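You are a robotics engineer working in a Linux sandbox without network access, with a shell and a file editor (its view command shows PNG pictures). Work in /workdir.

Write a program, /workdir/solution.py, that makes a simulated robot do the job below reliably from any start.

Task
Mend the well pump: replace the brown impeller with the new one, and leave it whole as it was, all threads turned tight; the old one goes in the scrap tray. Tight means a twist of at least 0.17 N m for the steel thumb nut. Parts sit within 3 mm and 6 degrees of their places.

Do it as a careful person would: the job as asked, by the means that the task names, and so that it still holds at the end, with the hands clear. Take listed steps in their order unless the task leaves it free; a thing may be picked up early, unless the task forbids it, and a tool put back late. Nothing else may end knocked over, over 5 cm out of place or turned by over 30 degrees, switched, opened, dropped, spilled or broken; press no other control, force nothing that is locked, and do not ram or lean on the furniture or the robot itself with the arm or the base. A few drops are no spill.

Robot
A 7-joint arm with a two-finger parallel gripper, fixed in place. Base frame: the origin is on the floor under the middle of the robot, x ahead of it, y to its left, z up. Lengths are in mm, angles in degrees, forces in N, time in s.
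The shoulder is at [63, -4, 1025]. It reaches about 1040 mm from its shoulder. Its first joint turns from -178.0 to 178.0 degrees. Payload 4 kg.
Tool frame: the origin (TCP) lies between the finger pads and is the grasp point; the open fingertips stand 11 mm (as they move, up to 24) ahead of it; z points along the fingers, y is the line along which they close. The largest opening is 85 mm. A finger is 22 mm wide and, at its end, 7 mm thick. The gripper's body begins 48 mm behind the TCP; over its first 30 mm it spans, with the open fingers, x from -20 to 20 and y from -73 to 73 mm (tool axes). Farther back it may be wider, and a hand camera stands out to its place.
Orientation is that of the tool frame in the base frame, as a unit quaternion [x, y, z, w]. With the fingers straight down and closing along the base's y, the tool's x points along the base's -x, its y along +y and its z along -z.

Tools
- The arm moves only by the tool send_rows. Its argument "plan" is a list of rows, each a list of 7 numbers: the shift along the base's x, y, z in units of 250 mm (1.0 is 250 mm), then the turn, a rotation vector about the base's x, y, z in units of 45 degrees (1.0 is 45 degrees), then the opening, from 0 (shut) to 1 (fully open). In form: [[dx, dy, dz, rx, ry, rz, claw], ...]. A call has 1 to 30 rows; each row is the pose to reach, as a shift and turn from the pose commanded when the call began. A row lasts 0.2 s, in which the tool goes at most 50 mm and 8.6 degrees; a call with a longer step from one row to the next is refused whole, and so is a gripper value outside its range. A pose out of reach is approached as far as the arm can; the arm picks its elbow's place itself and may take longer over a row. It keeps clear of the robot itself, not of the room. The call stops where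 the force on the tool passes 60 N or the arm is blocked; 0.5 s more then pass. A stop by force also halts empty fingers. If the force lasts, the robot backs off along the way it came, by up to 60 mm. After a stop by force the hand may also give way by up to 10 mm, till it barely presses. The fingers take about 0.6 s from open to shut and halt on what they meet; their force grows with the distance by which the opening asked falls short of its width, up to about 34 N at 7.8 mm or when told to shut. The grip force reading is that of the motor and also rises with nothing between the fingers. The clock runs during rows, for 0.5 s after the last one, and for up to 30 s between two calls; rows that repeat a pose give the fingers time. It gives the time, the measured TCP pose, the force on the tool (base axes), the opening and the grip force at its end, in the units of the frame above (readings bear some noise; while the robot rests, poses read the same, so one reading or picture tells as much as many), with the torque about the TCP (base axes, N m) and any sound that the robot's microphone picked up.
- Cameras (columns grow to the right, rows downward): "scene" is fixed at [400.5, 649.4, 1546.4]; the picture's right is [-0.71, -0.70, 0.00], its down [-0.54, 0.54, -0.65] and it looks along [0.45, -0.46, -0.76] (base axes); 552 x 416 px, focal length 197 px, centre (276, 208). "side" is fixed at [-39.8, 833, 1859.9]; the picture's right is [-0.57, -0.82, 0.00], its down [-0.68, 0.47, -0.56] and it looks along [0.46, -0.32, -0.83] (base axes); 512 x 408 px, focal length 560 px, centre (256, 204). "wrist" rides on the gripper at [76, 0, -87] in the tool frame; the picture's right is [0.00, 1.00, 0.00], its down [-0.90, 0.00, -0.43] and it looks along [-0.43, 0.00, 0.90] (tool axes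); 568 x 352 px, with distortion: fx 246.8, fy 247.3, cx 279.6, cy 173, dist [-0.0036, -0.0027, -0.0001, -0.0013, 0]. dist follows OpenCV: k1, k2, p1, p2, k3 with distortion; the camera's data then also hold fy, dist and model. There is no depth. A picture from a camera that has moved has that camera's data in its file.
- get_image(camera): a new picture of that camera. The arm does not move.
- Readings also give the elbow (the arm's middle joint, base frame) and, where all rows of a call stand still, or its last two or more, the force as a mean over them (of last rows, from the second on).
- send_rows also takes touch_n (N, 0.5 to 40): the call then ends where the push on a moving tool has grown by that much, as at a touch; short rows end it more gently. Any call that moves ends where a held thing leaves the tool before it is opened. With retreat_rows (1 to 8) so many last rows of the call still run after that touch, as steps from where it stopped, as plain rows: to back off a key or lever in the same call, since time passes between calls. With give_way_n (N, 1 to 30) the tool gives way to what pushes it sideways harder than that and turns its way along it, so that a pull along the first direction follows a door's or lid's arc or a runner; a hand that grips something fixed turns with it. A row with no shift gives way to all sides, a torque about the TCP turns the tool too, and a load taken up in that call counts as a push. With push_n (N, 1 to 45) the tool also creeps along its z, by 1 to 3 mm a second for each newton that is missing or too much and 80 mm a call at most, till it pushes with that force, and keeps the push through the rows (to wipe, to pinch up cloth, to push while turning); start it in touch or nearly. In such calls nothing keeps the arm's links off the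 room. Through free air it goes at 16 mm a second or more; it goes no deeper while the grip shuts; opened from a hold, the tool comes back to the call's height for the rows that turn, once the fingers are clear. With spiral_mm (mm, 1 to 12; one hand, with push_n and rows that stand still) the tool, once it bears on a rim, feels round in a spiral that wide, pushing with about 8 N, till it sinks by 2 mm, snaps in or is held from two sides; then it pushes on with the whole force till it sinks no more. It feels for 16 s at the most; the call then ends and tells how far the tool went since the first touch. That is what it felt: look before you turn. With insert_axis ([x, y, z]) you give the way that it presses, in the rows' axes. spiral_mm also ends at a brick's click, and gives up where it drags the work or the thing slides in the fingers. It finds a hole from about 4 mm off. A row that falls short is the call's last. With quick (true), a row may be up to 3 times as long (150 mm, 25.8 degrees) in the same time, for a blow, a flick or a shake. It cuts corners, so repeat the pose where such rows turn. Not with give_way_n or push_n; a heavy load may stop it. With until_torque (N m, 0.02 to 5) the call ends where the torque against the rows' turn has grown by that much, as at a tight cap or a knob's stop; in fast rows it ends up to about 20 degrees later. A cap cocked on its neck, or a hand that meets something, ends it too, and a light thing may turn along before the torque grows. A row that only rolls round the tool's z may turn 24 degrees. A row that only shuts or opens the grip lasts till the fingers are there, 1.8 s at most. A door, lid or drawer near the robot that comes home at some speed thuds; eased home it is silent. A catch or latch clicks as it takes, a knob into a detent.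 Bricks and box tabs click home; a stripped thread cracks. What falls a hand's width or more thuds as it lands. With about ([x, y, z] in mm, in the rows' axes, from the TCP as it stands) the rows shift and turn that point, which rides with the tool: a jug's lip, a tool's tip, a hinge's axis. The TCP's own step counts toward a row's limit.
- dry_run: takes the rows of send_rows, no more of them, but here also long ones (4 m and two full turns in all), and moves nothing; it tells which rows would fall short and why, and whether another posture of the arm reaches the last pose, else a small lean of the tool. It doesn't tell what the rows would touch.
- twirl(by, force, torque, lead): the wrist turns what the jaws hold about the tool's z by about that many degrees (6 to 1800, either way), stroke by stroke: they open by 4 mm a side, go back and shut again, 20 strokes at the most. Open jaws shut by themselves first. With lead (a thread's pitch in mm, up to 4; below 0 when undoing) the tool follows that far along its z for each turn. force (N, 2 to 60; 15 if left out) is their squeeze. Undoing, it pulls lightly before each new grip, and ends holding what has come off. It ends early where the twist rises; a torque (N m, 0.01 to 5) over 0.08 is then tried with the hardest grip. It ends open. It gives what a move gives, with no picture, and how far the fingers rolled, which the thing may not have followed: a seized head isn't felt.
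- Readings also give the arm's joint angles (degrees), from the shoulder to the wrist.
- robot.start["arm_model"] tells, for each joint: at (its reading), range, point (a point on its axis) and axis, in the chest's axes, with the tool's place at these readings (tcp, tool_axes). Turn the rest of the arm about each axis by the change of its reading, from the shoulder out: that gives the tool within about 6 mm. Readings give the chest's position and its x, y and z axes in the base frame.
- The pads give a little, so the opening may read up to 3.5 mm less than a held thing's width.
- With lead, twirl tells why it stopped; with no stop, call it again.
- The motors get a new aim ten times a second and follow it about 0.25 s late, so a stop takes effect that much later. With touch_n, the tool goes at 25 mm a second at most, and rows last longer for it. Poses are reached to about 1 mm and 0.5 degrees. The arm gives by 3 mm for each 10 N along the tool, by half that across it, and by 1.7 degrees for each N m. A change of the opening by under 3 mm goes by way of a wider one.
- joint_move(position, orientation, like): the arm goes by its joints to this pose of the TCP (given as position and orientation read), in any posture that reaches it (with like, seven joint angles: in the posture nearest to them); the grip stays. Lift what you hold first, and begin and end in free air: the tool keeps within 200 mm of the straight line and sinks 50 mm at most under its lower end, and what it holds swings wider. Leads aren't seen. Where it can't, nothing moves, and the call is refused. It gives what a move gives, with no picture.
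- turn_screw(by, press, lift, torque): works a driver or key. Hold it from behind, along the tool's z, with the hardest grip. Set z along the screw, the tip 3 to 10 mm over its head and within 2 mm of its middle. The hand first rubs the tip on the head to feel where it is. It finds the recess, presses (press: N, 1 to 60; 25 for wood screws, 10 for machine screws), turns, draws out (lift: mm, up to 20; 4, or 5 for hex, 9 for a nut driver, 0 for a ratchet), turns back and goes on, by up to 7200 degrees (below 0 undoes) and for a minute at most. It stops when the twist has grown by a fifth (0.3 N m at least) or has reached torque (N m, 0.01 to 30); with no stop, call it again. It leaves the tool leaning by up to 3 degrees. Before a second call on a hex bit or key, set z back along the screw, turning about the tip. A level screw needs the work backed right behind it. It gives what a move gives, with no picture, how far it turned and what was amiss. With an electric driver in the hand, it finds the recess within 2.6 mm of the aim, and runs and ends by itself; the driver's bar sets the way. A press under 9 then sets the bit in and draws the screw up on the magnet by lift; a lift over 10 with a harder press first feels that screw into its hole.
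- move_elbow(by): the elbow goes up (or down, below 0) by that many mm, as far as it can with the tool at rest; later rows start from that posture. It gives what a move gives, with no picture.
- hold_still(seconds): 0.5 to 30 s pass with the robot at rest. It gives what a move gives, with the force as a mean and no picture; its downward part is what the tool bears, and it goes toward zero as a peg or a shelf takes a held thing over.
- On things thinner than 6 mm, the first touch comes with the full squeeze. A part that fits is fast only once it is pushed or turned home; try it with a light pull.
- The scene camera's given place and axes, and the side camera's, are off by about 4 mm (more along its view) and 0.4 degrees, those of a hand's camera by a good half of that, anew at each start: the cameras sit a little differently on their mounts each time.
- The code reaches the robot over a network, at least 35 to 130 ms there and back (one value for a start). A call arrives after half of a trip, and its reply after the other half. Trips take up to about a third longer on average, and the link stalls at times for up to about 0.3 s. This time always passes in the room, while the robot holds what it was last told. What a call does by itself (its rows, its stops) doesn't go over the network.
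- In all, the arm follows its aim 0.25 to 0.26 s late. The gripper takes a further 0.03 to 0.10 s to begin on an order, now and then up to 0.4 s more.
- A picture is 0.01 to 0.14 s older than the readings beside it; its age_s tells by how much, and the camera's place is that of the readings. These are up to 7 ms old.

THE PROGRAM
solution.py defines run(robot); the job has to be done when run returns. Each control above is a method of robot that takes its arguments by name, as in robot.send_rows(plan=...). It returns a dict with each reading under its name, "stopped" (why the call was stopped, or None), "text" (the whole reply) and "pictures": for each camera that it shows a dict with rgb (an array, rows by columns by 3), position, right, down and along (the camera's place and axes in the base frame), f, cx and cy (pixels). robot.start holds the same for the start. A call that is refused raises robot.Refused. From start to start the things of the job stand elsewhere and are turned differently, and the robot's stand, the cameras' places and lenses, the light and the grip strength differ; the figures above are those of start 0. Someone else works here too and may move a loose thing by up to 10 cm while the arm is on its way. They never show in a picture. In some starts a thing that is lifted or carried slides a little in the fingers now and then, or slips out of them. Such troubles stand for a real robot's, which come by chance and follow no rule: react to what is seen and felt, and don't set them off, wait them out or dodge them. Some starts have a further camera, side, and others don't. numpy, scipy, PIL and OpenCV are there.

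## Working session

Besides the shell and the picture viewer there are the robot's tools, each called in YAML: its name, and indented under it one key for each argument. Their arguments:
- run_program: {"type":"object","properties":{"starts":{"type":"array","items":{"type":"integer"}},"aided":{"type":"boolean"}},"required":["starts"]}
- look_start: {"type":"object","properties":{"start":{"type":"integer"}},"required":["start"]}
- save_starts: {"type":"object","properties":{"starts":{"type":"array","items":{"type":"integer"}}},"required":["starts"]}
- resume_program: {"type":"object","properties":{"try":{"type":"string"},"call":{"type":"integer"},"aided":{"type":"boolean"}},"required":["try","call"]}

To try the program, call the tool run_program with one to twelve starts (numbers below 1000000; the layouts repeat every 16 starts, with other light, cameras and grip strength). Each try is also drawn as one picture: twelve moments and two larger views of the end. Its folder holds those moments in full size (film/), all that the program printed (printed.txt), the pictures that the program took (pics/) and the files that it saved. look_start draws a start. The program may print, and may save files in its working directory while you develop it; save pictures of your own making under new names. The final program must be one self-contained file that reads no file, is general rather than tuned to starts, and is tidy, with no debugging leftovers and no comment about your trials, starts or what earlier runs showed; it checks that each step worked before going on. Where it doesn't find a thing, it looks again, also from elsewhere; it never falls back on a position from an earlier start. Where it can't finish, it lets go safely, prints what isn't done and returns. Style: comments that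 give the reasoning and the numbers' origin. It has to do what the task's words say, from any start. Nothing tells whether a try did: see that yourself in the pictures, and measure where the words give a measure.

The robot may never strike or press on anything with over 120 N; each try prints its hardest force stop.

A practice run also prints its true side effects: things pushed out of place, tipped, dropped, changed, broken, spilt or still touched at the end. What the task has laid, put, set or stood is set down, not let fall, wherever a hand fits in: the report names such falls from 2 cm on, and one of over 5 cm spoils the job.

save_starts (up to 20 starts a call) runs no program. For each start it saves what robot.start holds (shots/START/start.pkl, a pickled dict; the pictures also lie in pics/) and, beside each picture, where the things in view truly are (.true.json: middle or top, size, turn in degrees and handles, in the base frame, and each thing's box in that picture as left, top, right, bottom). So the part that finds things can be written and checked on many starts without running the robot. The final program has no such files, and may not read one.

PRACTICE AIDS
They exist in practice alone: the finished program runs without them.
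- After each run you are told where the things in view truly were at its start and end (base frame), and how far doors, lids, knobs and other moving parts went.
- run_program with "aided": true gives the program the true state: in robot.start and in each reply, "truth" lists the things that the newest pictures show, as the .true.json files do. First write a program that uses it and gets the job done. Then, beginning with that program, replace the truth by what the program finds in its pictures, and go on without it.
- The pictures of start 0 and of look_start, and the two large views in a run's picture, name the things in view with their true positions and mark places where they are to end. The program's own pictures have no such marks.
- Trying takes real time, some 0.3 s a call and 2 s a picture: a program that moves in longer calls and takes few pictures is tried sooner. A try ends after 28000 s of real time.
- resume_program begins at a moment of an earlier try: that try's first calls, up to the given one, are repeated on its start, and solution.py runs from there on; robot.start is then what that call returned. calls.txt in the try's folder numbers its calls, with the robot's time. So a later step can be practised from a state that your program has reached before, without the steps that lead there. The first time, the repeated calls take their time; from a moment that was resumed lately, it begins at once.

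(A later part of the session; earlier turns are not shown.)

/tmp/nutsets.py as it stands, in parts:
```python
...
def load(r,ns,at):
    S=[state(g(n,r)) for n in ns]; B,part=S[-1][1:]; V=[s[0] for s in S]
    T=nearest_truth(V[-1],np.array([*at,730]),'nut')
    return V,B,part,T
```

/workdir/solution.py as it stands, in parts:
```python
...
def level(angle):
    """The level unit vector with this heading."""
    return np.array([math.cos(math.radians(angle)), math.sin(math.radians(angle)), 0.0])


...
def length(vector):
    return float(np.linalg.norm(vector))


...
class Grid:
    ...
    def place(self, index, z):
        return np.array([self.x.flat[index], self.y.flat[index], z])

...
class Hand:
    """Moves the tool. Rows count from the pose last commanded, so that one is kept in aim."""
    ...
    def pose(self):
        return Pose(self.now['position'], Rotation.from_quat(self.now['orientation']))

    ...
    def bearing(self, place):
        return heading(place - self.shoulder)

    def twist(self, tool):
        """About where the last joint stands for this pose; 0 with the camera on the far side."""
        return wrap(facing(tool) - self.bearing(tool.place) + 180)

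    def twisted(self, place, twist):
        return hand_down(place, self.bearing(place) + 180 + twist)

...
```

run_program:
  starts: [5000,5001,5002,5003,5004,5005,5006,5007,5008,5009,5010,5011]
  aided: false

```text
start 5000: the program ran to its end; ended at 1004 s after 547 calls; force stops 0; side effects: none; picture: runs/031_start5000/film.png
truly, at the start (base frame, mm): impeller middle [399.0, 433.0, 729.0], turned 165.0 degrees; steel sleeve middle [477.0, 463.0, 803.0], turned -45.0 degrees; brass pump head middle [477.0, 463.0, 859.0], turned -45.0 degrees; steel thumb nut middle [441.0, 500.0, 860.0], turned -45.0 degrees; steel thumb nut middle [514.0, 426.0, 860.0], turned -45.0 degrees; scrap tray top [319.0, 555.0, 724.0], turned 56.0 degrees
truly, at the end (base frame, mm): impeller middle [477.0, 463.0, 822.0], turned 78.0 degrees; steel sleeve middle [478.0, 463.0, 803.0], turned -44.0 degrees; brass pump head middle [477.0, 463.0, 859.0], turned -45.0 degrees; steel thumb nut middle [441.0, 500.0, 860.0], turned 16.0 degrees; steel thumb nut middle [514.0, 426.0, 860.0], turned -43.0 degrees; brown impeller middle [319.0, 555.0, 733.0], turned -10.0 degrees; scrap tray top [319.0, 555.0, 724.0], turned 56.0 degrees; scrap tray middle [319.0, 555.0, 734.0], turned 56.0 degrees; pump leaflet middle [714.0, 670.0, 853.0], turned -57.0 degrees
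The nuts bear a twist of 0.34 and 0.36 N m.
The pump is mended.

start 5001: the program ran to its end; ended at 1027 s after 517 calls; force stops 0; side effects: none; picture: runs/031_start5001/film.png
truly, at the start (base frame, mm): impeller middle [365.0, 473.0, 729.0], turned -96.0 degrees; steel sleeve middle [477.0, 534.0, 803.0], turned -45.0 degrees; brass pump head middle [477.0, 534.0, 859.0], turned -45.0 degrees; steel thumb nut middle [441.0, 571.0, 860.0], turned -45.0 degrees; steel thumb nut middle [514.0, 497.0, 860.0], turned -45.0 degrees; scrap tray top [273.0, 642.0, 724.0], turned -173.0 degrees
truly, at the end (base frame, mm): impeller middle [477.0, 534.0, 822.0], turned 14.0 degrees; steel sleeve middle [477.0, 533.0, 803.0], turned -45.0 degrees; brass pump head middle [478.0, 533.0, 859.0], turned -45.0 degrees; steel thumb nut middle [441.0, 571.0, 860.0], turned 76.0 degrees; steel thumb nut middle [514.0, 497.0, 860.0], turned 34.0 degrees; brown impeller middle [274.0, 641.0, 733.0], turned -33.0 degrees; scrap tray top [273.0, 642.0, 724.0], turned -173.0 degrees; scrap tray middle [273.0, 642.0, 734.0], turned -173.0 degrees
The nuts bear a twist of 0.33 and 0.38 N m.
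The pump is mended.

start 5002: the program ran to its end; ended at 1117 s after 613 calls; force stops 0; side effects: none; picture: runs/031_start5002/film.png
truly, at the start (base frame, mm): impeller middle [342.0, 435.0, 729.0], turned 63.0 degrees; steel sleeve middle [442.0, 498.0, 803.0], turned -45.0 degrees; brass pump head middle [442.0, 498.0, 859.0], turned -45.0 degrees; steel thumb nut middle [405.0, 535.0, 860.0], turned -45.0 degrees; steel thumb nut middle [479.0, 462.0, 860.0], turned -45.0 degrees; scrap tray top [214.0, 678.0, 724.0], turned -59.0 degrees
truly, at the end (base frame, mm): impeller middle [442.0, 498.0, 822.0], turned 69.0 degrees; steel sleeve middle [442.0, 499.0, 803.0], turned 73.0 degrees; brass pump head middle [442.0, 499.0, 859.0], turned -45.0 degrees; steel thumb nut middle [405.0, 535.0, 860.0], turned 37.0 degrees; steel thumb nut middle [479.0, 462.0, 860.0], turned 92.0 degrees; brown impeller middle [215.0, 676.0, 733.0], turned -88.0 degrees; scrap tray top [214.0, 678.0, 724.0], turned -59.0 degrees; scrap tray middle [214.0, 678.0, 734.0], turned -59.0 degrees; pump leaflet middle [552.0, 769.0, 853.0], turned -54.0 degrees
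The sleeve is neither in the fingers nor in its place; looking for it.
The head is neither in the fingers nor in its place; looking for it.
The nuts bear a twist of 0.33 and 0.35 N m.
The pump is mended.

start 5003: the program ran to its end; ended at 0 s after 1 calls; force stops 0; side effects: none; picture: runs/031_start5003/film.png
truly, at the start (base frame, mm): impeller middle [214.0, 637.0, 729.0], turned -17.0 degrees; steel sleeve middle [477.0, 534.0, 803.0], turned -45.0 degrees; brass pump head middle [477.0, 534.0, 859.0], turned -45.0 degrees; steel thumb nut middle [441.0, 571.0, 860.0], turned -45.0 degrees; steel thumb nut middle [514.0, 497.0, 860.0], turned -45.0 degrees; scrap tray top [341.0, 693.0, 724.0], turned -33.0 degrees
truly, at the end (base frame, mm): impeller middle [214.0, 637.0, 729.0], turned -17.0 degrees; steel sleeve middle [477.0, 534.0, 803.0], turned -45.0 degrees; brass pump head middle [477.0, 534.0, 859.0], turned -45.0 degrees; steel thumb nut middle [441.0, 571.0, 860.0], turned -45.0 degrees; steel thumb nut middle [514.0, 497.0, 860.0], turned -45.0 degrees; scrap tray top [341.0, 693.0, 724.0], turned -33.0 degrees
Stopped: it found no way there; nothing moved.
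Not done: find the parts, scrap the brown impeller, fit the new impeller, close the pump, tighten the nuts, check the scrap tray.

start 5004: the program ran to its end; ended at 962 s after 531 calls; force stops 0; side effects: none; picture: runs/031_start5004/film.png
truly, at the start (base frame, mm): impeller middle [689.0, -9.0, 729.0], turned 98.0 degrees; steel sleeve middle [615.0, -60.0, 803.0], turned -90.0 degrees; brass pump head middle [615.0, -60.0, 859.0], turned -90.0 degrees; steel thumb nut middle [615.0, -8.0, 860.0], turned -90.0 degrees; steel thumb nut middle [615.0, -112.0, 860.0], turned -90.0 degrees; scrap tray top [529.0, 160.0, 724.0], turned -38.0 degrees
truly, at the end (base frame, mm): impeller middle [615.0, -60.0, 822.0], turned 30.0 degrees; steel sleeve middle [615.0, -61.0, 803.0], turned -90.0 degrees; brass pump head middle [615.0, -60.0, 859.0], turned -90.0 degrees; steel thumb nut middle [615.0, -8.0, 860.0], turned -146.0 degrees; steel thumb nut middle [615.0, -112.0, 860.0], turned 99.0 degrees; brown impeller middle [530.0, 162.0, 733.0], turned 4.0 degrees; scrap tray top [529.0, 160.0, 724.0], turned -38.0 degrees; scrap tray middle [529.0, 160.0, 734.0], turned -38.0 degrees
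The nuts bear a twist of 0.33 and 0.35 N m.
The pump is mended.

start 5005: the program ran to its end; ended at 992 s after 564 calls; force stops 0; side effects: none; picture: runs/031_start5005/film.png
truly, at the start (base frame, mm): impeller middle [448.0, 540.0, 729.0], turned 75.0 degrees; steel sleeve middle [510.0, 465.0, 803.0], turned 0.0 degrees; brass pump head middle [510.0, 465.0, 859.0], turned 0.0 degrees; steel thumb nut middle [458.0, 465.0, 860.0], turned 0.0 degrees; steel thumb nut middle [562.0, 465.0, 860.0], turned 0.0 degrees; scrap tray top [281.0, 427.0, 724.0], turned 33.0 degrees
truly, at the end (base frame, mm): impeller middle [510.0, 465.0, 822.0], turned 0.0 degrees; steel sleeve middle [509.0, 465.0, 803.0], turned -68.0 degrees; brass pump head middle [509.0, 465.0, 859.0], turned 0.0 degrees; steel thumb nut middle [458.0, 465.0, 860.0], turned 169.0 degrees; steel thumb nut middle [562.0, 465.0, 860.0], turned -129.0 degrees; brown impeller middle [281.0, 427.0, 733.0], turned 77.0 degrees; scrap tray top [281.0, 427.0, 724.0], turned 33.0 degrees; scrap tray middle [281.0, 427.0, 734.0], turned 33.0 degrees; pump leaflet middle [418.0, 764.0, 853.0], turned 14.0 degrees
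The nuts bear a twist of 0.39 and 0.30 N m.
The pump is mended.

start 5006: the program ran to its end; ended at 1004 s after 569 calls; force stops 0; side effects: none; picture: runs/031_start5006/film.png
truly, at the start (base frame, mm): impeller middle [378.0, 398.0, 729.0], turned 162.0 degrees; steel sleeve middle [442.0, 428.0, 803.0], turned -45.0 degrees; brass pump head middle [442.0, 428.0, 859.0], turned -45.0 degrees; steel thumb nut middle [405.0, 464.0, 860.0], turned -45.0 degrees; steel thumb nut middle [479.0, 391.0, 860.0], turned -45.0 degrees; scrap tray top [261.0, 593.0, 724.0], turned -15.0 degrees
truly, at the end (base frame, mm): impeller middle [442.0, 427.0, 822.0], turned 75.0 degrees; steel sleeve middle [442.0, 427.0, 803.0], turned -44.0 degrees; brass pump head middle [443.0, 427.0, 859.0], turned -46.0 degrees; steel thumb nut middle [405.0, 464.0, 860.0], turned 178.0 degrees; steel thumb nut middle [479.0, 391.0, 860.0], turned -48.0 degrees; brown impeller middle [263.0, 592.0, 733.0], turned -35.0 degrees; scrap tray top [261.0, 593.0, 724.0], turned -15.0 degrees; scrap tray middle [261.0, 593.0, 734.0], turned -15.0 degrees
The nuts bear a twist of 0.43 and 0.33 N m.
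The pump is mended.

start 5007: the program ran to its end; ended at 1116 s after 606 calls; force stops 0; side effects: none; picture: runs/031_start5007/film.png
truly, at the start (base frame, mm): impeller middle [667.0, 315.0, 729.0], turned -18.0 degrees; steel sleeve middle [548.0, 180.0, 803.0], turned -45.0 degrees; brass pump head middle [548.0, 180.0, 859.0], turned -45.0 degrees; steel thumb nut middle [511.0, 217.0, 860.0], turned -45.0 degrees; steel thumb nut middle [585.0, 143.0, 860.0], turned -45.0 degrees; scrap tray top [403.0, 179.0, 724.0], turned -145.0 degrees; scrap tray middle [403.0, 179.0, 734.0], turned -145.0 degrees
truly, at the end (base frame, mm): impeller middle [548.0, 181.0, 822.0], turned 75.0 degrees; steel sleeve middle [548.0, 180.0, 803.0], turned 155.0 degrees; brass pump head middle [548.0, 181.0, 859.0], turned -45.0 degrees; steel thumb nut middle [511.0, 217.0, 860.0], turned -139.0 degrees; steel thumb nut middle [585.0, 143.0, 860.0], turned 175.0 degrees; brown impeller middle [414.0, 189.0, 733.0], turned -77.0 degrees; scrap tray top [403.0, 179.0, 724.0], turned -145.0 degrees; scrap tray middle [403.0, 179.0, 734.0], turned -145.0 degrees
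The sleeve is neither in the fingers nor in its place; looking for it.
The nut is neither in the fingers nor in its place; looking for it.
The nuts bear a twist of 0.36 and 0.43 N m.
The pump is mended.

start 5008: the program ran to its end; ended at 1104 s after 613 calls; force stops 0; side effects: none; picture: runs/031_start5008/film.png
truly, at the start (base frame, mm): impeller middle [438.0, 350.0, 729.0], turned -15.0 degrees; steel sleeve middle [548.0, 463.0, 803.0], turned -45.0 degrees; brass pump head middle [548.0, 463.0, 859.0], turned -45.0 degrees; steel thumb nut middle [511.0, 500.0, 860.0], turned -45.0 degrees; steel thumb nut middle [585.0, 426.0, 860.0], turned -45.0 degrees; scrap tray top [427.0, 569.0, 724.0], turned -20.0 degrees
truly, at the end (base frame, mm): impeller middle [548.0, 463.0, 822.0], turned -45.0 degrees; steel sleeve middle [548.0, 463.0, 803.0], turned -49.0 degrees; brass pump head middle [549.0, 463.0, 859.0], turned -45.0 degrees; steel thumb nut middle [511.0, 500.0, 860.0], turned -177.0 degrees; steel thumb nut middle [585.0, 426.0, 860.0], turned 113.0 degrees; brown impeller middle [428.0, 568.0, 733.0], turned 12.0 degrees; scrap tray top [427.0, 569.0, 724.0], turned -19.0 degrees; scrap tray middle [427.0, 569.0, 734.0], turned -19.0 degrees; pump leaflet middle [809.0, 608.0, 853.0], turned -60.0 degrees
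The diffuser is neither in the fingers nor in its place; looking for it.
The nut is neither in the fingers nor in its place; looking for it.
The nuts bear a twist of 0.37 and 0.35 N m.
The pump is mended.

start 5009: the program ran to its end; ended at 980 s after 530 calls; force stops 0; side effects: none; picture: runs/031_start5009/film.png
truly, at the start (base frame, mm): impeller middle [471.0, 368.0, 729.0], turned 75.0 degrees; steel sleeve middle [513.0, 498.0, 803.0], turned -45.0 degrees; brass pump head middle [513.0, 498.0, 859.0], turned -45.0 degrees; steel thumb nut middle [476.0, 535.0, 860.0], turned -45.0 degrees; steel thumb nut middle [550.0, 462.0, 860.0], turned -45.0 degrees; scrap tray top [297.0, 550.0, 724.0], turned 112.0 degrees
truly, at the end (base frame, mm): impeller middle [513.0, 498.0, 822.0], turned 17.0 degrees; steel sleeve middle [512.0, 498.0, 803.0], turned -45.0 degrees; brass pump head middle [512.0, 498.0, 859.0], turned -45.0 degrees; steel thumb nut middle [476.0, 535.0, 860.0], turned 2.0 degrees; steel thumb nut middle [550.0, 462.0, 860.0], turned 112.0 degrees; brown impeller middle [294.0, 548.0, 733.0], turned 21.0 degrees; scrap tray top [297.0, 550.0, 724.0], turned 112.0 degrees; scrap tray middle [297.0, 550.0, 734.0], turned 112.0 degrees; pump leaflet middle [598.0, 655.0, 853.0], turned -40.0 degrees
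The nuts bear a twist of 0.34 and 0.34 N m.
The pump is mended.

start 5010: the program ran to its end; ended at 947 s after 531 calls; force stops 0; side effects: none; picture: runs/031_start5010/film.png
truly, at the start (base frame, mm): impeller middle [306.0, 384.0, 729.0], turned -161.0 degrees; steel sleeve middle [407.0, 392.0, 803.0], turned -45.0 degrees; brass pump head middle [407.0, 392.0, 859.0], turned -45.0 degrees; steel thumb nut middle [370.0, 429.0, 860.0], turned -45.0 degrees; steel thumb nut middle [443.0, 356.0, 860.0], turned -45.0 degrees; scrap tray top [256.0, 563.0, 724.0], turned 114.0 degrees
truly, at the end (base frame, mm): impeller middle [406.0, 392.0, 822.0], turned 133.0 degrees; steel sleeve middle [406.0, 393.0, 803.0], turned -45.0 degrees; brass pump head middle [407.0, 393.0, 859.0], turned -45.0 degrees; steel thumb nut middle [370.0, 429.0, 860.0], turned -8.0 degrees; steel thumb nut middle [443.0, 356.0, 860.0], turned 147.0 degrees; brown impeller middle [255.0, 563.0, 733.0], turned 26.0 degrees; scrap tray top [256.0, 563.0, 724.0], turned 114.0 degrees; scrap tray middle [256.0, 563.0, 734.0], turned 114.0 degrees; pump leaflet middle [601.0, 607.0, 853.0], turned -49.0 degrees
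The nuts bear a twist of 0.36 and 0.35 N m.
The pump is mended.

start 5011: the program ran to its end; ended at 1190 s after 609 calls; force stops 0; side effects: none; picture: runs/031_start5011/film.png
truly, at the start (base frame, mm): impeller middle [464.0, 454.0, 729.0], turned -151.0 degrees; steel sleeve middle [371.0, 428.0, 803.0], turned -45.0 degrees; brass pump head middle [371.0, 428.0, 859.0], turned -45.0 degrees; steel thumb nut middle [335.0, 464.0, 860.0], turned -45.0 degrees; steel thumb nut middle [408.0, 391.0, 860.0], turned -45.0 degrees; scrap tray top [227.0, 559.0, 724.0], turned 55.0 degrees
truly, at the end (base frame, mm): impeller middle [371.0, 428.0, 822.0], turned -47.0 degrees; steel sleeve middle [371.0, 428.0, 803.0], turned -42.0 degrees; brass pump head middle [371.0, 428.0, 859.0], turned -45.0 degrees; steel thumb nut middle [335.0, 465.0, 860.0], turned 138.0 degrees; steel thumb nut middle [408.0, 391.0, 860.0], turned 68.0 degrees; brown impeller middle [228.0, 558.0, 733.0], turned -31.0 degrees; scrap tray top [227.0, 559.0, 724.0], turned 55.0 degrees; scrap tray middle [227.0, 559.0, 734.0], turned 55.0 degrees; pump leaflet middle [461.0, 711.0, 853.0], turned -57.0 degrees
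The diffuser is neither in the fingers nor in its place; looking for it.
The diffuser is neither in the fingers nor in its place; looking for it.
The nut is neither in the fingers nor in its place; looking for it.
The nuts bear a twist of 0.35 and 0.39 N m.
The pump is mended.
```

save_starts:
  starts: [5003]

```text
shots/5003: start.pkl, pics/000_scene.true.json, pics/000_wrist.true.json, pics/000_side.true.json
```

```bash
cd /workdir && cat runs/031_start5003/calls.txt | head; cat > /tmp/a.py <<'E'
import pickle,glob,numpy as np
for f in sorted(glob.glob('/workdir/shots/*/start.pkl'),key=lambda f:int(f.split('/')[-2])):
    s=pickle.load(open(f,'rb')); j=s['joint angles']
    print(f.split('/')[-2], s['position'], np.round(s['orientation'],2), j, 'elbow', s['elbow'], '' if j[1]>2 and abs(j[2])<20 else '<<<')
print(s['arm_model']['range'])
E
python /tmp/a.py
```

```text
0 [374.7, 266.3, 1129.7] [0. 1. 0. 0.] [38.5, 13.5, -2.2, 75.5, 0.5, 90.9, 139.4] elbow [140.6, 56.1, 1434.3] 
1 [147.5, 345.9, 1129.7] [0. 1. 0. 0.] [75.7, 5.8, 0.1, 84.9, 0.0, 89.2, 104.4] elbow [75.5, 40.9, 1441.1] 
2 [187.4, 419.7, 1068.2] [0. 1. 0. 0.] [72.6, 17.7, -0.4, 81.0, 0.1, 81.2, 106.9] elbow [101.9, 121.4, 1426.5] 
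3 [311.7, 338.0, 1102.4] [0. 1. 0. 0.] [53.4, 14.8, 0.4, 78.8, -0.1, 86.4, 127.0] elbow [131.1, 82.8, 1432.4] 
4 [264.1, 267.8, 1159.9] [0. 1. 0. 0.] [50.2, 3.3, -2.5, 82.3, 0.1, 94.5, 127.4] elbow [80.8, 15.3, 1444.4] 
5 [266.5, 359.7, 1116.7] [0. 1. 0. 0.] [61.7, 13.7, 2.3, 77.6, -0.6, 88.6, 120.6] elbow [109.0, 84.5, 1433.0] 
6 [-2.6, 376.2, 1160.5] [0. 1. 0. 0.] [99.4, 9.3, 0.2, 75.2, 0.0, 95.4, 80.8] elbow [54.3, 65.9, 1436.9] 
7 [414.4, -143.0, 1132.1] [0. 1. 0. 0.] [3.9, 9.6, 32.3, 81.3, -5.1, 90.6, -152.0] elbow [133.3, -1.5, 1438.9] <<<
8 [409.8, 299.4, 1081.5] [0. 1. 0. 0.] [40.5, 20.5, 0.1, 74.6, 0.0, 84.9, 139.6] elbow [176.4, 91.4, 1417.1] 
9 [90.0, 450.6, 1065.1] [-0.  1.  0.  0.] [90.2, 19.4, 6.0, 79.2, -2.0, 81.5, 95.9] elbow [64.8, 142.1, 1421.1] 
10 [374.7, 266.4, 1109.8] [0. 1. 0. 0.] [39.0, 13.5, -1.4, 79.1, 0.3, 87.3, 139.6] elbow [139.7, 59.5, 1435.6] 
11 [422.8, 97.4, 1152.3] [0. 1. 0. 0.] [-31.1, 17.5, -65.1, 76.3, 15.9, 95.9, 148.7] elbow [156.3, -72.3, 1424.8] <<<
12 [334.1, -303.8, 1074.9] [0. 1. 0. 0.] [-47.9, 13.6, 0.2, 85.5, -0.1, 81.0, -131.8] elbow [122.2, -77.1, 1432.5] 
13 [271.6, 260.4, 1161.1] [0. 1. 0. 0.] [50.0, 3.0, -0.8, 82.3, 0.0, 94.7, 129.3] elbow [76.5, 14.9, 1446.8] 
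14 [173.2, 333.8, 1148.8] [0. 1. 0. 0.] [70.8, 5.3, -0.2, 82.1, 0.0, 92.7, 108.9] elbow [78.7, 32.1, 1444.2] 
15 [457.9, 38.7, 1105.8] [0. 1. 0. 0.] [-38.3, 23.0, -66.2, 80.6, 20.9, 89.7, 153.8] elbow [179.2, -107.4, 1416.9] <<<
3007 [419.6, 22.8, 1117.1] [0. 1. 0. 0.] [120.7, -30.2, 81.3, 88.3, 30.0, 95.8, 142.5] elbow [174.9, -169.9, 1392.2] <<<
5003 [-48.6, 373.0, 1143.1] [0. 1. 0. 0.] [82.5, 12.3, -30.8, 76.5, 6.3, 92.8, 67.6] elbow [76.5, 85.2, 1437.3] <<<
[[-175.0, 175.0], [-126.0, 126.0], [-175.0, 175.0], [2.0, 145.0], [-175.0, 175.0], [-117.0, 117.0], [-175.0, 175.0]]cat: runs/031_start5003/calls.txt: No such file or directory
```

save_starts:
  starts: [6000,6001,6002,6003,6004,6005,6006,6007,6008,6009,6010,6011,6012,6013,6014,6015,6016,6017,6018,6019]

```text
shots/6000: start.pkl, pics/000_scene.true.json, pics/000_wrist.true.json, pics/000_side.true.json
shots/6001: start.pkl, pics/000_scene.true.json, pics/000_wrist.true.json, pics/000_side.true.json
shots/6002: start.pkl, pics/000_scene.true.json, pics/000_wrist.true.json, pics/000_side.true.json
shots/6003: start.pkl, pics/000_scene.true.json, pics/000_wrist.true.json, pics/000_side.true.json
shots/6004: start.pkl, pics/000_scene.true.json, pics/000_wrist.true.json, pics/000_side.true.json
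shots/6005: start.pkl, pics/000_scene.true.json, pics/000_wrist.true.json, pics/000_side.true.json
shots/6006: start.pkl, pics/000_scene.true.json, pics/000_wrist.true.json, pics/000_side.true.json
shots/6007: start.pkl, pics/000_scene.true.json, pics/000_wrist.true.json, pics/000_side.true.json
shots/6008: start.pkl, pics/000_scene.true.json, pics/000_wrist.true.json, pics/000_side.true.json
shots/6009: start.pkl, pics/000_scene.true.json, pics/000_wrist.true.json, pics/000_side.true.json
shots/6010: start.pkl, pics/000_scene.true.json, pics/000_wrist.true.json, pics/000_side.true.json
shots/6011: start.pkl, pics/000_scene.true.json, pics/000_wrist.true.json, pics/000_side.true.json
shots/6012: start.pkl, pics/000_scene.true.json, pics/000_wrist.true.json, pics/000_side.true.json
shots/6013: start.pkl, pics/000_scene.true.json, pics/000_wrist.true.json, pics/000_side.true.json
shots/6014: start.pkl, pics/000_scene.true.json, pics/000_wrist.true.json, pics/000_side.true.json
shots/6015: start.pkl, pics/000_scene.true.json, pics/000_wrist.true.json, pics/000_side.true.json
shots/6016: start.pkl, pics/000_scene.true.json, pics/000_wrist.true.json, pics/000_side.true.json
shots/6017: start.pkl, pics/000_scene.true.json, pics/000_wrist.true.json, pics/000_side.true.json
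shots/6018: start.pkl, pics/000_scene.true.json, pics/000_wrist.true.json, pics/000_side.true.json
shots/6019: start.pkl, pics/000_scene.true.json, pics/000_wrist.true.json, pics/000_side.true.json
```

save_starts:
  starts: [6020,6021,6022,6023,6024,6025,6026,6027,6028,6029,6030,6031,6032,6033,6034,6035,6036,6037,6038,6039]

```text
shots/6020: start.pkl, pics/000_scene.true.json, pics/000_wrist.true.json, pics/000_side.true.json
shots/6021: start.pkl, pics/000_scene.true.json, pics/000_wrist.true.json, pics/000_side.true.json
shots/6022: start.pkl, pics/000_scene.true.json, pics/000_wrist.true.json, pics/000_side.true.json
shots/6023: start.pkl, pics/000_scene.true.json, pics/000_wrist.true.json, pics/000_side.true.json
shots/6024: start.pkl, pics/000_scene.true.json, pics/000_wrist.true.json, pics/000_side.true.json
shots/6025: start.pkl, pics/000_scene.true.json, pics/000_wrist.true.json, pics/000_side.true.json
shots/6026: start.pkl, pics/000_scene.true.json, pics/000_wrist.true.json, pics/000_side.true.json
shots/6027: start.pkl, pics/000_scene.true.json, pics/000_wrist.true.json, pics/000_side.true.json
shots/6028: start.pkl, pics/000_scene.true.json, pics/000_wrist.true.json, pics/000_side.true.json
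shots/6029: start.pkl, pics/000_scene.true.json, pics/000_wrist.true.json, pics/000_side.true.json
shots/6030: start.pkl, pics/000_scene.true.json, pics/000_wrist.true.json, pics/000_side.true.json
shots/6031: start.pkl, pics/000_scene.true.json, pics/000_wrist.true.json, pics/000_side.true.json
shots/6032: start.pkl, pics/000_scene.true.json, pics/000_wrist.true.json, pics/000_side.true.json
shots/6033: start.pkl, pics/000_scene.true.json, pics/000_wrist.true.json, pics/000_side.true.json
shots/6034: start.pkl, pics/000_scene.true.json, pics/000_wrist.true.json, pics/000_side.true.json
shots/6035: start.pkl, pics/000_scene.true.json, pics/000_wrist.true.json, pics/000_side.true.json
shots/6036: start.pkl, pics/000_scene.true.json, pics/000_wrist.true.json, pics/000_side.true.json
shots/6037: start.pkl, pics/000_scene.true.json, pics/000_wrist.true.json, pics/000_side.true.json
shots/6038: start.pkl, pics/000_scene.true.json, pics/000_wrist.true.json, pics/000_side.true.json
shots/6039: start.pkl, pics/000_scene.true.json, pics/000_wrist.true.json, pics/000_side.true.json
```

save_starts:
  starts: [6040,6041,6042,6043,6044,6045,6046,6047,6048,6049,6050,6051,6052,6053,6054,6055,6056,6057,6058,6059]

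```text
shots/6040: start.pkl, pics/000_scene.true.json, pics/000_wrist.true.json, pics/000_side.true.json
shots/6041: start.pkl, pics/000_scene.true.json, pics/000_wrist.true.json, pics/000_side.true.json
shots/6042: start.pkl, pics/000_scene.true.json, pics/000_wrist.true.json, pics/000_side.true.json
shots/6043: start.pkl, pics/000_scene.true.json, pics/000_wrist.true.json, pics/000_side.true.json
shots/6044: start.pkl, pics/000_scene.true.json, pics/000_wrist.true.json, pics/000_side.true.json
shots/6045: start.pkl, pics/000_scene.true.json, pics/000_wrist.true.json, pics/000_side.true.json
shots/6046: start.pkl, pics/000_scene.true.json, pics/000_wrist.true.json, pics/000_side.true.json
shots/6047: start.pkl, pics/000_scene.true.json, pics/000_wrist.true.json, pics/000_side.true.json
shots/6048: start.pkl, pics/000_scene.true.json, pics/000_wrist.true.json, pics/000_side.true.json
shots/6049: start.pkl, pics/000_scene.true.json, pics/000_wrist.true.json, pics/000_side.true.json
shots/6050: start.pkl, pics/000_scene.true.json, pics/000_wrist.true.json, pics/000_side.true.json
shots/6051: start.pkl, pics/000_scene.true.json, pics/000_wrist.true.json, pics/000_side.true.json
shots/6052: start.pkl, pics/000_scene.true.json, pics/000_wrist.true.json, pics/000_side.true.json
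shots/6053: start.pkl, pics/000_scene.true.json, pics/000_wrist.true.json, pics/000_side.true.json
shots/6054: start.pkl, pics/000_scene.true.json, pics/000_wrist.true.json, pics/000_side.true.json
shots/6055: start.pkl, pics/000_scene.true.json, pics/000_wrist.true.json, pics/000_side.true.json
shots/6056: start.pkl, pics/000_scene.true.json, pics/000_wrist.true.json, pics/000_side.true.json
shots/6057: start.pkl, pics/000_scene.true.json, pics/000_wrist.true.json, pics/000_side.true.json
shots/6058: start.pkl, pics/000_scene.true.json, pics/000_wrist.true.json, pics/000_side.true.json
shots/6059: start.pkl, pics/000_scene.true.json, pics/000_wrist.true.json, pics/000_side.true.json
```

save_starts:
  starts: [6060,6061,6062,6063,6064,6065,6066,6067,6068,6069,6070,6071,6072,6073,6074,6075,6076,6077,6078,6079]

```text
shots/6060: start.pkl, pics/000_scene.true.json, pics/000_wrist.true.json, pics/000_side.true.json
shots/6061: start.pkl, pics/000_scene.true.json, pics/000_wrist.true.json, pics/000_side.true.json
shots/6062: start.pkl, pics/000_scene.true.json, pics/000_wrist.true.json, pics/000_side.true.json
shots/6063: start.pkl, pics/000_scene.true.json, pics/000_wrist.true.json, pics/000_side.true.json
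shots/6064: start.pkl, pics/000_scene.true.json, pics/000_wrist.true.json, pics/000_side.true.json
shots/6065: start.pkl, pics/000_scene.true.json, pics/000_wrist.true.json, pics/000_side.true.json
shots/6066: start.pkl, pics/000_scene.true.json, pics/000_wrist.true.json, pics/000_side.true.json
shots/6067: start.pkl, pics/000_scene.true.json, pics/000_wrist.true.json, pics/000_side.true.json
shots/6068: start.pkl, pics/000_scene.true.json, pics/000_wrist.true.json, pics/000_side.true.json
shots/6069: start.pkl, pics/000_scene.true.json, pics/000_wrist.true.json, pics/000_side.true.json
shots/6070: start.pkl, pics/000_scene.true.json, pics/000_wrist.true.json, pics/000_side.true.json
shots/6071: start.pkl, pics/000_scene.true.json, pics/000_wrist.true.json, pics/000_side.true.json
shots/6072: start.pkl, pics/000_scene.true.json, pics/000_wrist.true.json, pics/000_side.true.json
shots/6073: start.pkl, pics/000_scene.true.json, pics/000_wrist.true.json, pics/000_side.true.json
shots/6074: start.pkl, pics/000_scene.true.json, pics/000_wrist.true.json, pics/000_side.true.json
shots/6075: start.pkl, pics/000_scene.true.json, pics/000_wrist.true.json, pics/000_side.true.json
shots/6076: start.pkl, pics/000_scene.true.json, pics/000_wrist.true.json, pics/000_side.true.json
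shots/6077: start.pkl, pics/000_scene.true.json, pics/000_wrist.true.json, pics/000_side.true.json
shots/6078: start.pkl, pics/000_scene.true.json, pics/000_wrist.true.json, pics/000_side.true.json
shots/6079: start.pkl, pics/000_scene.true.json, pics/000_wrist.true.json, pics/000_side.true.json
```

```bash
cd /workdir && cat > /tmp/a.py <<'E'
import pickle,glob,numpy as np,math
n=0;B=[]
for f in sorted(glob.glob('/workdir/shots/*/start.pkl'),key=lambda f:int(f.split('/')[-2])):
    k=int(f.split('/')[-2])
    if k<3000: continue
    s=pickle.load(open(f,'rb')); j=s['joint angles']; p=np.array(s['position']); b=math.degrees(math.atan2(p[1]+4,p[0]-63)); r=math.hypot(p[1]+4,p[0]-63); B.append((b,r,p[2])); n+=1
    if not (j[1]>2 and abs(j[2])<20) or abs(j[6])>150 or b>100: print(k,k%16, f'b{b:.0f} r{r:.0f} z{p[2]:.0f}', j, list(s['pictures']))
print(n,np.min(B,0),np.max(B,0))
E
python /tmp/a.py
```

```text
3007 15 b4 r358 z1117 [120.7, -30.2, 81.3, 88.3, 30.0, 95.8, 142.5] ['scene', 'wrist', 'side']
5003 11 b106 r393 z1143 [82.5, 12.3, -30.8, 76.5, 6.3, 92.8, 67.6] ['scene', 'wrist', 'side']
6002 2 b33 r324 z1163 [21.1, 1.8, -11.4, 83.3, 0.4, 94.9, 147.5] ['scene', 'wrist', 'side']
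6005 5 b26 r404 z1095 [-7.2, 17.5, -44.8, 81.9, 12.3, 85.5, 142.8] ['scene', 'wrist', 'side']
6012 12 b12 r315 z1153 [114.7, -23.7, 72.7, 88.0, 22.8, 98.7, 140.1] ['scene', 'wrist', 'side']
6013 13 b21 r318 z1171 [8.5, 1.3, -11.7, 82.3, 0.3, 96.5, 159.9] ['scene', 'wrist', 'side']
6014 14 b26 r320 z1134 [12.3, 1.3, -12.8, 89.1, 0.3, 89.6, 154.9] ['scene', 'wrist', 'side']
6015 15 b-3 r313 z1136 [108.2, -34.5, 65.9, 91.2, 32.0, 102.3, 140.8] ['scene', 'wrist', 'side']
6017 1 b31 r419 z1123 [11.3, 16.4, -26.1, 74.7, 7.1, 90.5, 143.6] ['scene', 'wrist', 'side']
6018 2 b104 r390 z1072 [82.0, 12.3, -26.9, 89.3, 5.6, 79.8, 70.6] ['scene', 'wrist', 'side']
6021 5 b20 r440 z1136 [-8.5, 23.0, -45.1, 67.7, 16.1, 95.4, 147.3] ['scene', 'wrist', 'side']
6023 7 b-62 r388 z1141 [-44.4, 10.9, 22.4, 77.5, -4.1, 92.5, -113.7] ['scene', 'wrist', 'side']
6025 9 b33 r479 z1084 [20.4, 24.6, -20.5, 69.6, 8.4, 87.2, 140.4] ['scene', 'wrist', 'side']
6031 15 b3 r397 z1065 [-45.8, 29.2, -75.9, 87.1, 28.3, 85.7, 149.5] ['scene', 'wrist', 'side']
6033 1 b26 r425 z1070 [-3.1, 20.5, -40.9, 82.2, 13.4, 82.2, 142.1] ['scene', 'wrist', 'side']
6035 3 b104 r391 z1151 [86.5, 11.2, -22.5, 75.5, 4.3, 94.0, 71.7] ['scene', 'wrist', 'side']
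6039 7 b-27 r401 z1123 [-6.2, 12.9, 28.5, 78.8, -6.1, 89.8, -145.9] ['scene', 'wrist', 'side']
6044 12 b-22 r399 z1132 [0.5, 12.7, 30.2, 77.7, -6.4, 91.3, -151.1] ['scene', 'wrist', 'side']
6047 15 b17 r484 z1077 [-9.3, 30.6, -46.4, 68.7, 21.6, 89.1, 146.9] ['scene', 'wrist', 'side']
6058 10 b107 r394 z1090 [80.7, 13.2, -33.5, 85.6, 7.3, 83.4, 65.6] ['scene', 'wrist', 'side']
6060 12 b26 r320 z1165 [7.8, 1.6, -17.3, 83.1, 0.5, 95.4, 155.0] ['scene', 'wrist', 'side']
6061 13 b16 r365 z1146 [-33.2, 16.0, -66.0, 79.0, 14.6, 94.2, 149.2] ['scene', 'wrist', 'side']
6062 14 b4 r314 z1146 [-109.9, -27.0, -72.0, 86.5, -26.2, 101.2, -145.5] ['scene', 'wrist', 'side']
6064 0 b4 r358 z1074 [122.2, -36.9, 78.4, 95.2, 36.1, 92.8, 135.4] ['scene', 'wrist', 'side']
6066 2 b23 r318 z1171 [0.0, 1.8, -22.3, 81.9, 0.7, 96.5, 157.8] ['scene', 'wrist', 'side']
6068 4 b32 r473 z1066 [16.8, 24.4, -23.0, 73.7, 9.3, 83.8, 141.0] ['scene', 'wrist', 'side']
6069 5 b32 r323 z1132 [15.1, 1.7, -16.2, 89.2, 0.6, 89.1, 148.6] ['scene', 'wrist', 'side']
6073 9 b106 r393 z1102 [81.6, 12.5, -30.7, 83.8, 6.4, 85.4, 67.7] ['scene', 'wrist', 'side']
6076 12 b-49 r382 z1135 [-32.4, 9.9, 20.6, 79.7, -3.4, 90.9, -127.4] ['scene', 'wrist', 'side']
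82 [ -84.56267811  313.36146859 1062.3       ] [ 107.23954424  497.27868444 1171.4       ]
```

```bash
cd /workdir && cp solution.py dev/final_v2.py && cat src/[a-y]_*.py > solution.py && cat >> solution.py <<'E'

def run(robot):
    h = Hand(robot); j = h.now['joint angles']; place = h.pose.place; b = h.bearing(place); r = length((place-h.shoulder)[:2])
    print(j, round(b), round(r))
    tw = float(np.clip(j[6], -120, 120))
    for name, db, rr, dz, t in [('same', 0, max(r,380), 0, tw), ('keep yaw', 0, max(r,380), 0, float(np.clip(h.twist(h.pose),-140,140))), ('out', 0, 450, 0, tw), ('-10', -10, max(r,380), 0, tw), ('-20', -20, max(r,380), 0, tw), ('-30', -30, 420, 0, tw)]:
        db *= np.sign(b)
        aim = h.twisted(np.array([*(h.shoulder + rr*level(b+db))[:2], place[2]+dz]), t)
        try:
            h.now = robot.joint_move(position=aim.place.tolist(), orientation=aim.turn.as_quat().tolist(), like=[b+db, 15, 0, 80, 0, 90, t])
            print(name, 'ok', h.now['joint angles'], h.now['time'], h.now['stopped']); break
        except robot.Refused as e: print(name, 'refused', e)
    try:
        h.now = robot.move_elbow(by=250); print(h.now['joint angles'], h.now['stopped'])
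    except robot.Refused as e: print('elbow refused', e)
E
```

```text
(no output)
```

run_program:
  starts: [5003,6018,6058,6062,6064,6023]
  aided: true

```text
start 5003: the program ran to its end; ended at 3 s after 5 calls; force stops 0; side effects: none; picture: runs/037_start5003/film.png
truly, at the start (base frame, mm): impeller middle [214.0, 637.0, 729.0], turned -17.0 degrees; steel sleeve middle [477.0, 534.0, 803.0], turned -45.0 degrees; brass pump head middle [477.0, 534.0, 859.0], turned -45.0 degrees; steel thumb nut middle [441.0, 571.0, 860.0], turned -45.0 degrees; steel thumb nut middle [514.0, 497.0, 860.0], turned -45.0 degrees; scrap tray top [341.0, 693.0, 724.0], turned -33.0 degrees
truly, at the end (base frame, mm): impeller middle [214.0, 637.0, 729.0], turned -17.0 degrees; steel sleeve middle [477.0, 534.0, 803.0], turned -45.0 degrees; brass pump head middle [477.0, 534.0, 859.0], turned -45.0 degrees; steel thumb nut middle [441.0, 571.0, 860.0], turned -45.0 degrees; steel thumb nut middle [514.0, 497.0, 860.0], turned -45.0 degrees; scrap tray top [341.0, 693.0, 724.0], turned -33.0 degrees
[82.5, 12.3, -30.8, 76.5, 6.3, 92.8, 67.6] 106 388
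same refused it found no way there; nothing moved
keep yaw refused it found no way there; nothing moved
out refused it found no way there; nothing moved
-10 ok [93.4, 10.2, -3.6, 77.4, 0.8, 92.3, 67.0] 2.1 None
[93.4, 10.2, -3.6, 77.3, 0.8, 92.4, 67.0] None

start 6018: the program ran to its end; ended at 3 s after 5 calls; force stops 0; side effects: none; picture: runs/037_start6018/film.png
truly, at the start (base frame, mm): impeller middle [306.0, 384.0, 729.0], turned -161.0 degrees; steel sleeve middle [407.0, 392.0, 803.0], turned -45.0 degrees; brass pump head middle [407.0, 392.0, 859.0], turned -45.0 degrees; steel thumb nut middle [370.0, 429.0, 860.0], turned -45.0 degrees; steel thumb nut middle [443.0, 356.0, 860.0], turned -45.0 degrees; scrap tray top [256.0, 563.0, 724.0], turned 114.0 degrees
truly, at the end (base frame, mm): impeller middle [306.0, 384.0, 729.0], turned -161.0 degrees; steel sleeve middle [407.0, 392.0, 803.0], turned -45.0 degrees; brass pump head middle [407.0, 392.0, 859.0], turned -45.0 degrees; steel thumb nut middle [370.0, 429.0, 860.0], turned -45.0 degrees; steel thumb nut middle [443.0, 356.0, 860.0], turned -45.0 degrees; scrap tray top [256.0, 563.0, 724.0], turned 114.0 degrees; scrap tray middle [256.0, 563.0, 734.0], turned 114.0 degrees
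[82.0, 12.3, -26.9, 89.3, 5.6, 79.8, 70.6] 104 386
same refused it found no way there; nothing moved
keep yaw refused it found no way there; nothing moved
out refused it found no way there; nothing moved
-10 ok [86.2, 10.9, -8.7, 89.6, 1.5, 79.7, 69.2] 1.9 None
[86.2, 10.9, -8.8, 89.6, 1.6, 79.7, 69.2] None

start 6058: the program ran to its end; ended at 3 s after 5 calls; force stops 0; side effects: none; picture: runs/037_start6058/film.png
truly, at the start (base frame, mm): impeller middle [342.0, 435.0, 729.0], turned 63.0 degrees; steel sleeve middle [442.0, 498.0, 803.0], turned -45.0 degrees; brass pump head middle [442.0, 498.0, 859.0], turned -45.0 degrees; steel thumb nut middle [405.0, 535.0, 860.0], turned -45.0 degrees; steel thumb nut middle [479.0, 462.0, 860.0], turned -45.0 degrees; scrap tray top [214.0, 678.0, 724.0], turned -59.0 degrees
truly, at the end (base frame, mm): impeller middle [342.0, 435.0, 729.0], turned 63.0 degrees; steel sleeve middle [442.0, 498.0, 803.0], turned -45.0 degrees; brass pump head middle [442.0, 498.0, 859.0], turned -45.0 degrees; steel thumb nut middle [405.0, 535.0, 860.0], turned -45.0 degrees; steel thumb nut middle [479.0, 462.0, 860.0], turned -45.0 degrees; scrap tray top [214.0, 678.0, 724.0], turned -59.0 degrees
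[80.7, 13.2, -33.5, 85.6, 7.3, 83.4, 65.6] 107 389
same refused it found no way there; nothing moved
keep yaw refused it found no way there; nothing moved
out refused it found no way there; nothing moved
-10 ok [93.4, 10.9, -4.2, 86.2, 0.7, 83.2, 65.1] 2.5 None
[93.4, 10.9, -4.2, 86.2, 0.7, 83.1, 65.1] None

start 6062: the program ran to its end; ended at 5 s after 2 calls; force stops 1, the hardest at 60 N; side effects: none; picture: runs/037_start6062/film.png
truly, at the start (base frame, mm): impeller middle [378.0, 398.0, 729.0], turned 162.0 degrees; steel sleeve middle [442.0, 428.0, 803.0], turned -45.0 degrees; brass pump head middle [442.0, 428.0, 859.0], turned -45.0 degrees; steel thumb nut middle [405.0, 464.0, 860.0], turned -45.0 degrees; steel thumb nut middle [479.0, 391.0, 860.0], turned -45.0 degrees; scrap tray top [261.0, 593.0, 724.0], turned -15.0 degrees
truly, at the end (base frame, mm): impeller middle [378.0, 398.0, 729.0], turned 162.0 degrees; steel sleeve middle [442.0, 428.0, 803.0], turned -45.0 degrees; brass pump head middle [442.0, 428.0, 859.0], turned -45.0 degrees; steel thumb nut middle [405.0, 464.0, 860.0], turned -45.0 degrees; steel thumb nut middle [479.0, 391.0, 860.0], turned -45.0 degrees; scrap tray top [261.0, 593.0, 724.0], turned -15.0 degrees
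[-109.9, -27.0, -72.0, 86.5, -26.2, 101.2, -145.5] 3 317
same ok [-47.9, -8.4, -27.5, 87.1, -8.4, 84.7, -123.7] 3.8 the force on the tool passed its limit at 60 N (the readings are from after the stop); the commanded pose is now the measured one
[-47.7, -7.7, -27.9, 86.0, -8.1, 85.9, -123.7] None

start 6064: the program ran to its end; ended at 7 s after 2 calls; force stops 0; side effects: none; picture: runs/037_start6064/film.png
truly, at the start (base frame, mm): impeller middle [438.0, 350.0, 729.0], turned -15.0 degrees; steel sleeve middle [548.0, 463.0, 803.0], turned -45.0 degrees; brass pump head middle [548.0, 463.0, 859.0], turned -45.0 degrees; steel thumb nut middle [511.0, 500.0, 860.0], turned -45.0 degrees; steel thumb nut middle [585.0, 426.0, 860.0], turned -45.0 degrees; scrap tray top [426.0, 569.0, 724.0], turned -19.0 degrees
truly, at the end (base frame, mm): impeller middle [438.0, 350.0, 729.0], turned -15.0 degrees; steel sleeve middle [548.0, 463.0, 803.0], turned -45.0 degrees; brass pump head middle [548.0, 463.0, 859.0], turned -45.0 degrees; steel thumb nut middle [511.0, 500.0, 860.0], turned -45.0 degrees; steel thumb nut middle [585.0, 426.0, 860.0], turned -45.0 degrees; scrap tray top [426.0, 569.0, 724.0], turned -19.0 degrees
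[122.2, -36.9, 78.4, 95.2, 36.1, 92.8, 135.4] 3 361
same ok [-1.4, 10.0, -5.2, 90.2, 0.9, 80.0, 119.3] 6.3 None
[-1.4, 10.0, -5.2, 90.3, 0.9, 80.0, 119.3] None

start 6023: the program ran to its end; ended at 3 s after 2 calls; force stops 0; side effects: none; picture: runs/037_start6023/film.png
truly, at the start (base frame, mm): impeller middle [630.0, -322.0, 729.0], turned -147.0 degrees; steel sleeve middle [463.0, -406.0, 803.0], turned -135.0 degrees; brass pump head middle [463.0, -406.0, 859.0], turned -135.0 degrees; steel thumb nut middle [500.0, -370.0, 860.0], turned -135.0 degrees; steel thumb nut middle [427.0, -443.0, 860.0], turned -135.0 degrees; scrap tray top [564.0, -149.0, 724.0], turned -110.0 degrees
truly, at the end (base frame, mm): impeller middle [630.0, -322.0, 729.0], turned -147.0 degrees; steel sleeve middle [463.0, -406.0, 803.0], turned -135.0 degrees; brass pump head middle [463.0, -406.0, 859.0], turned -135.0 degrees; steel thumb nut middle [500.0, -370.0, 860.0], turned -135.0 degrees; steel thumb nut middle [427.0, -443.0, 860.0], turned -135.0 degrees; scrap tray top [564.0, -149.0, 724.0], turned -110.0 degrees
[-44.4, 10.9, 22.4, 77.5, -4.1, 92.5, -113.7] -62 393
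same ok [-59.4, 10.9, 3.1, 76.9, -0.5, 92.4, -113.1] 1.7 None
[-59.4, 10.9, 3.2, 76.9, -0.6, 92.4, -113.1] None
```

View /workdir/runs/037_start6062/film.png

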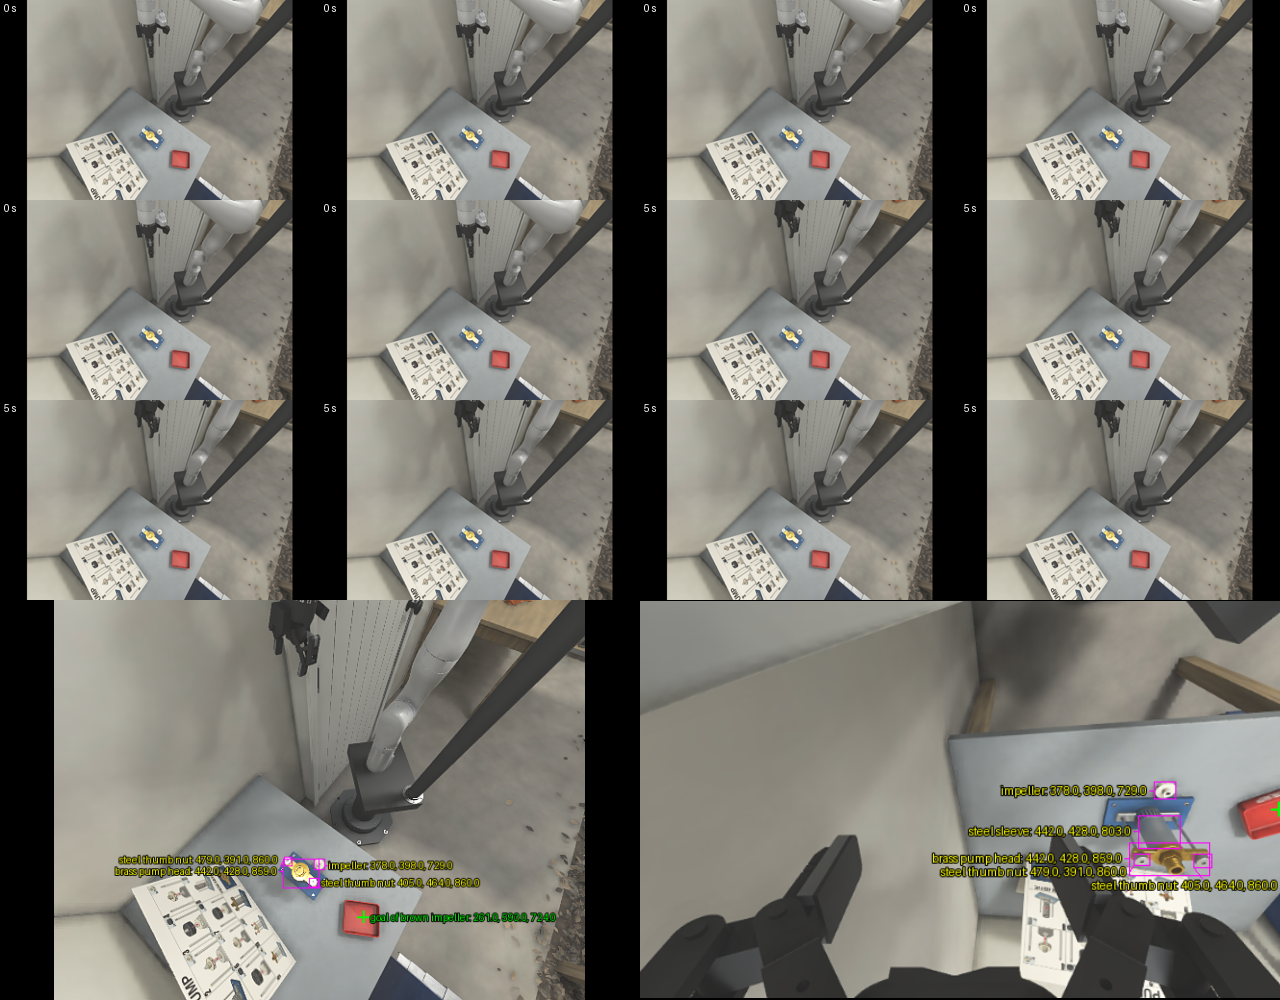

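```bash
cd /workdir && ls runs/037_start6062 runs/037_start6062/film; cat runs/037_start6062/calls.txt | cut -c1-600
```

```text
runs/037_start6062:
calls.txt
film
film.png
pics
printed.txt
solution.py

runs/037_start6062/film:
00_0s.png
01_0s.png
02_0s.png
03_0s.png
04_0s.png
05_0s.png
06_5s.png
07_5s.png
08_5s.png
09_5s.png
10_5s.png
11_5s.png
1 3.8 s joint_move
2 4.7 s move_elbow
```

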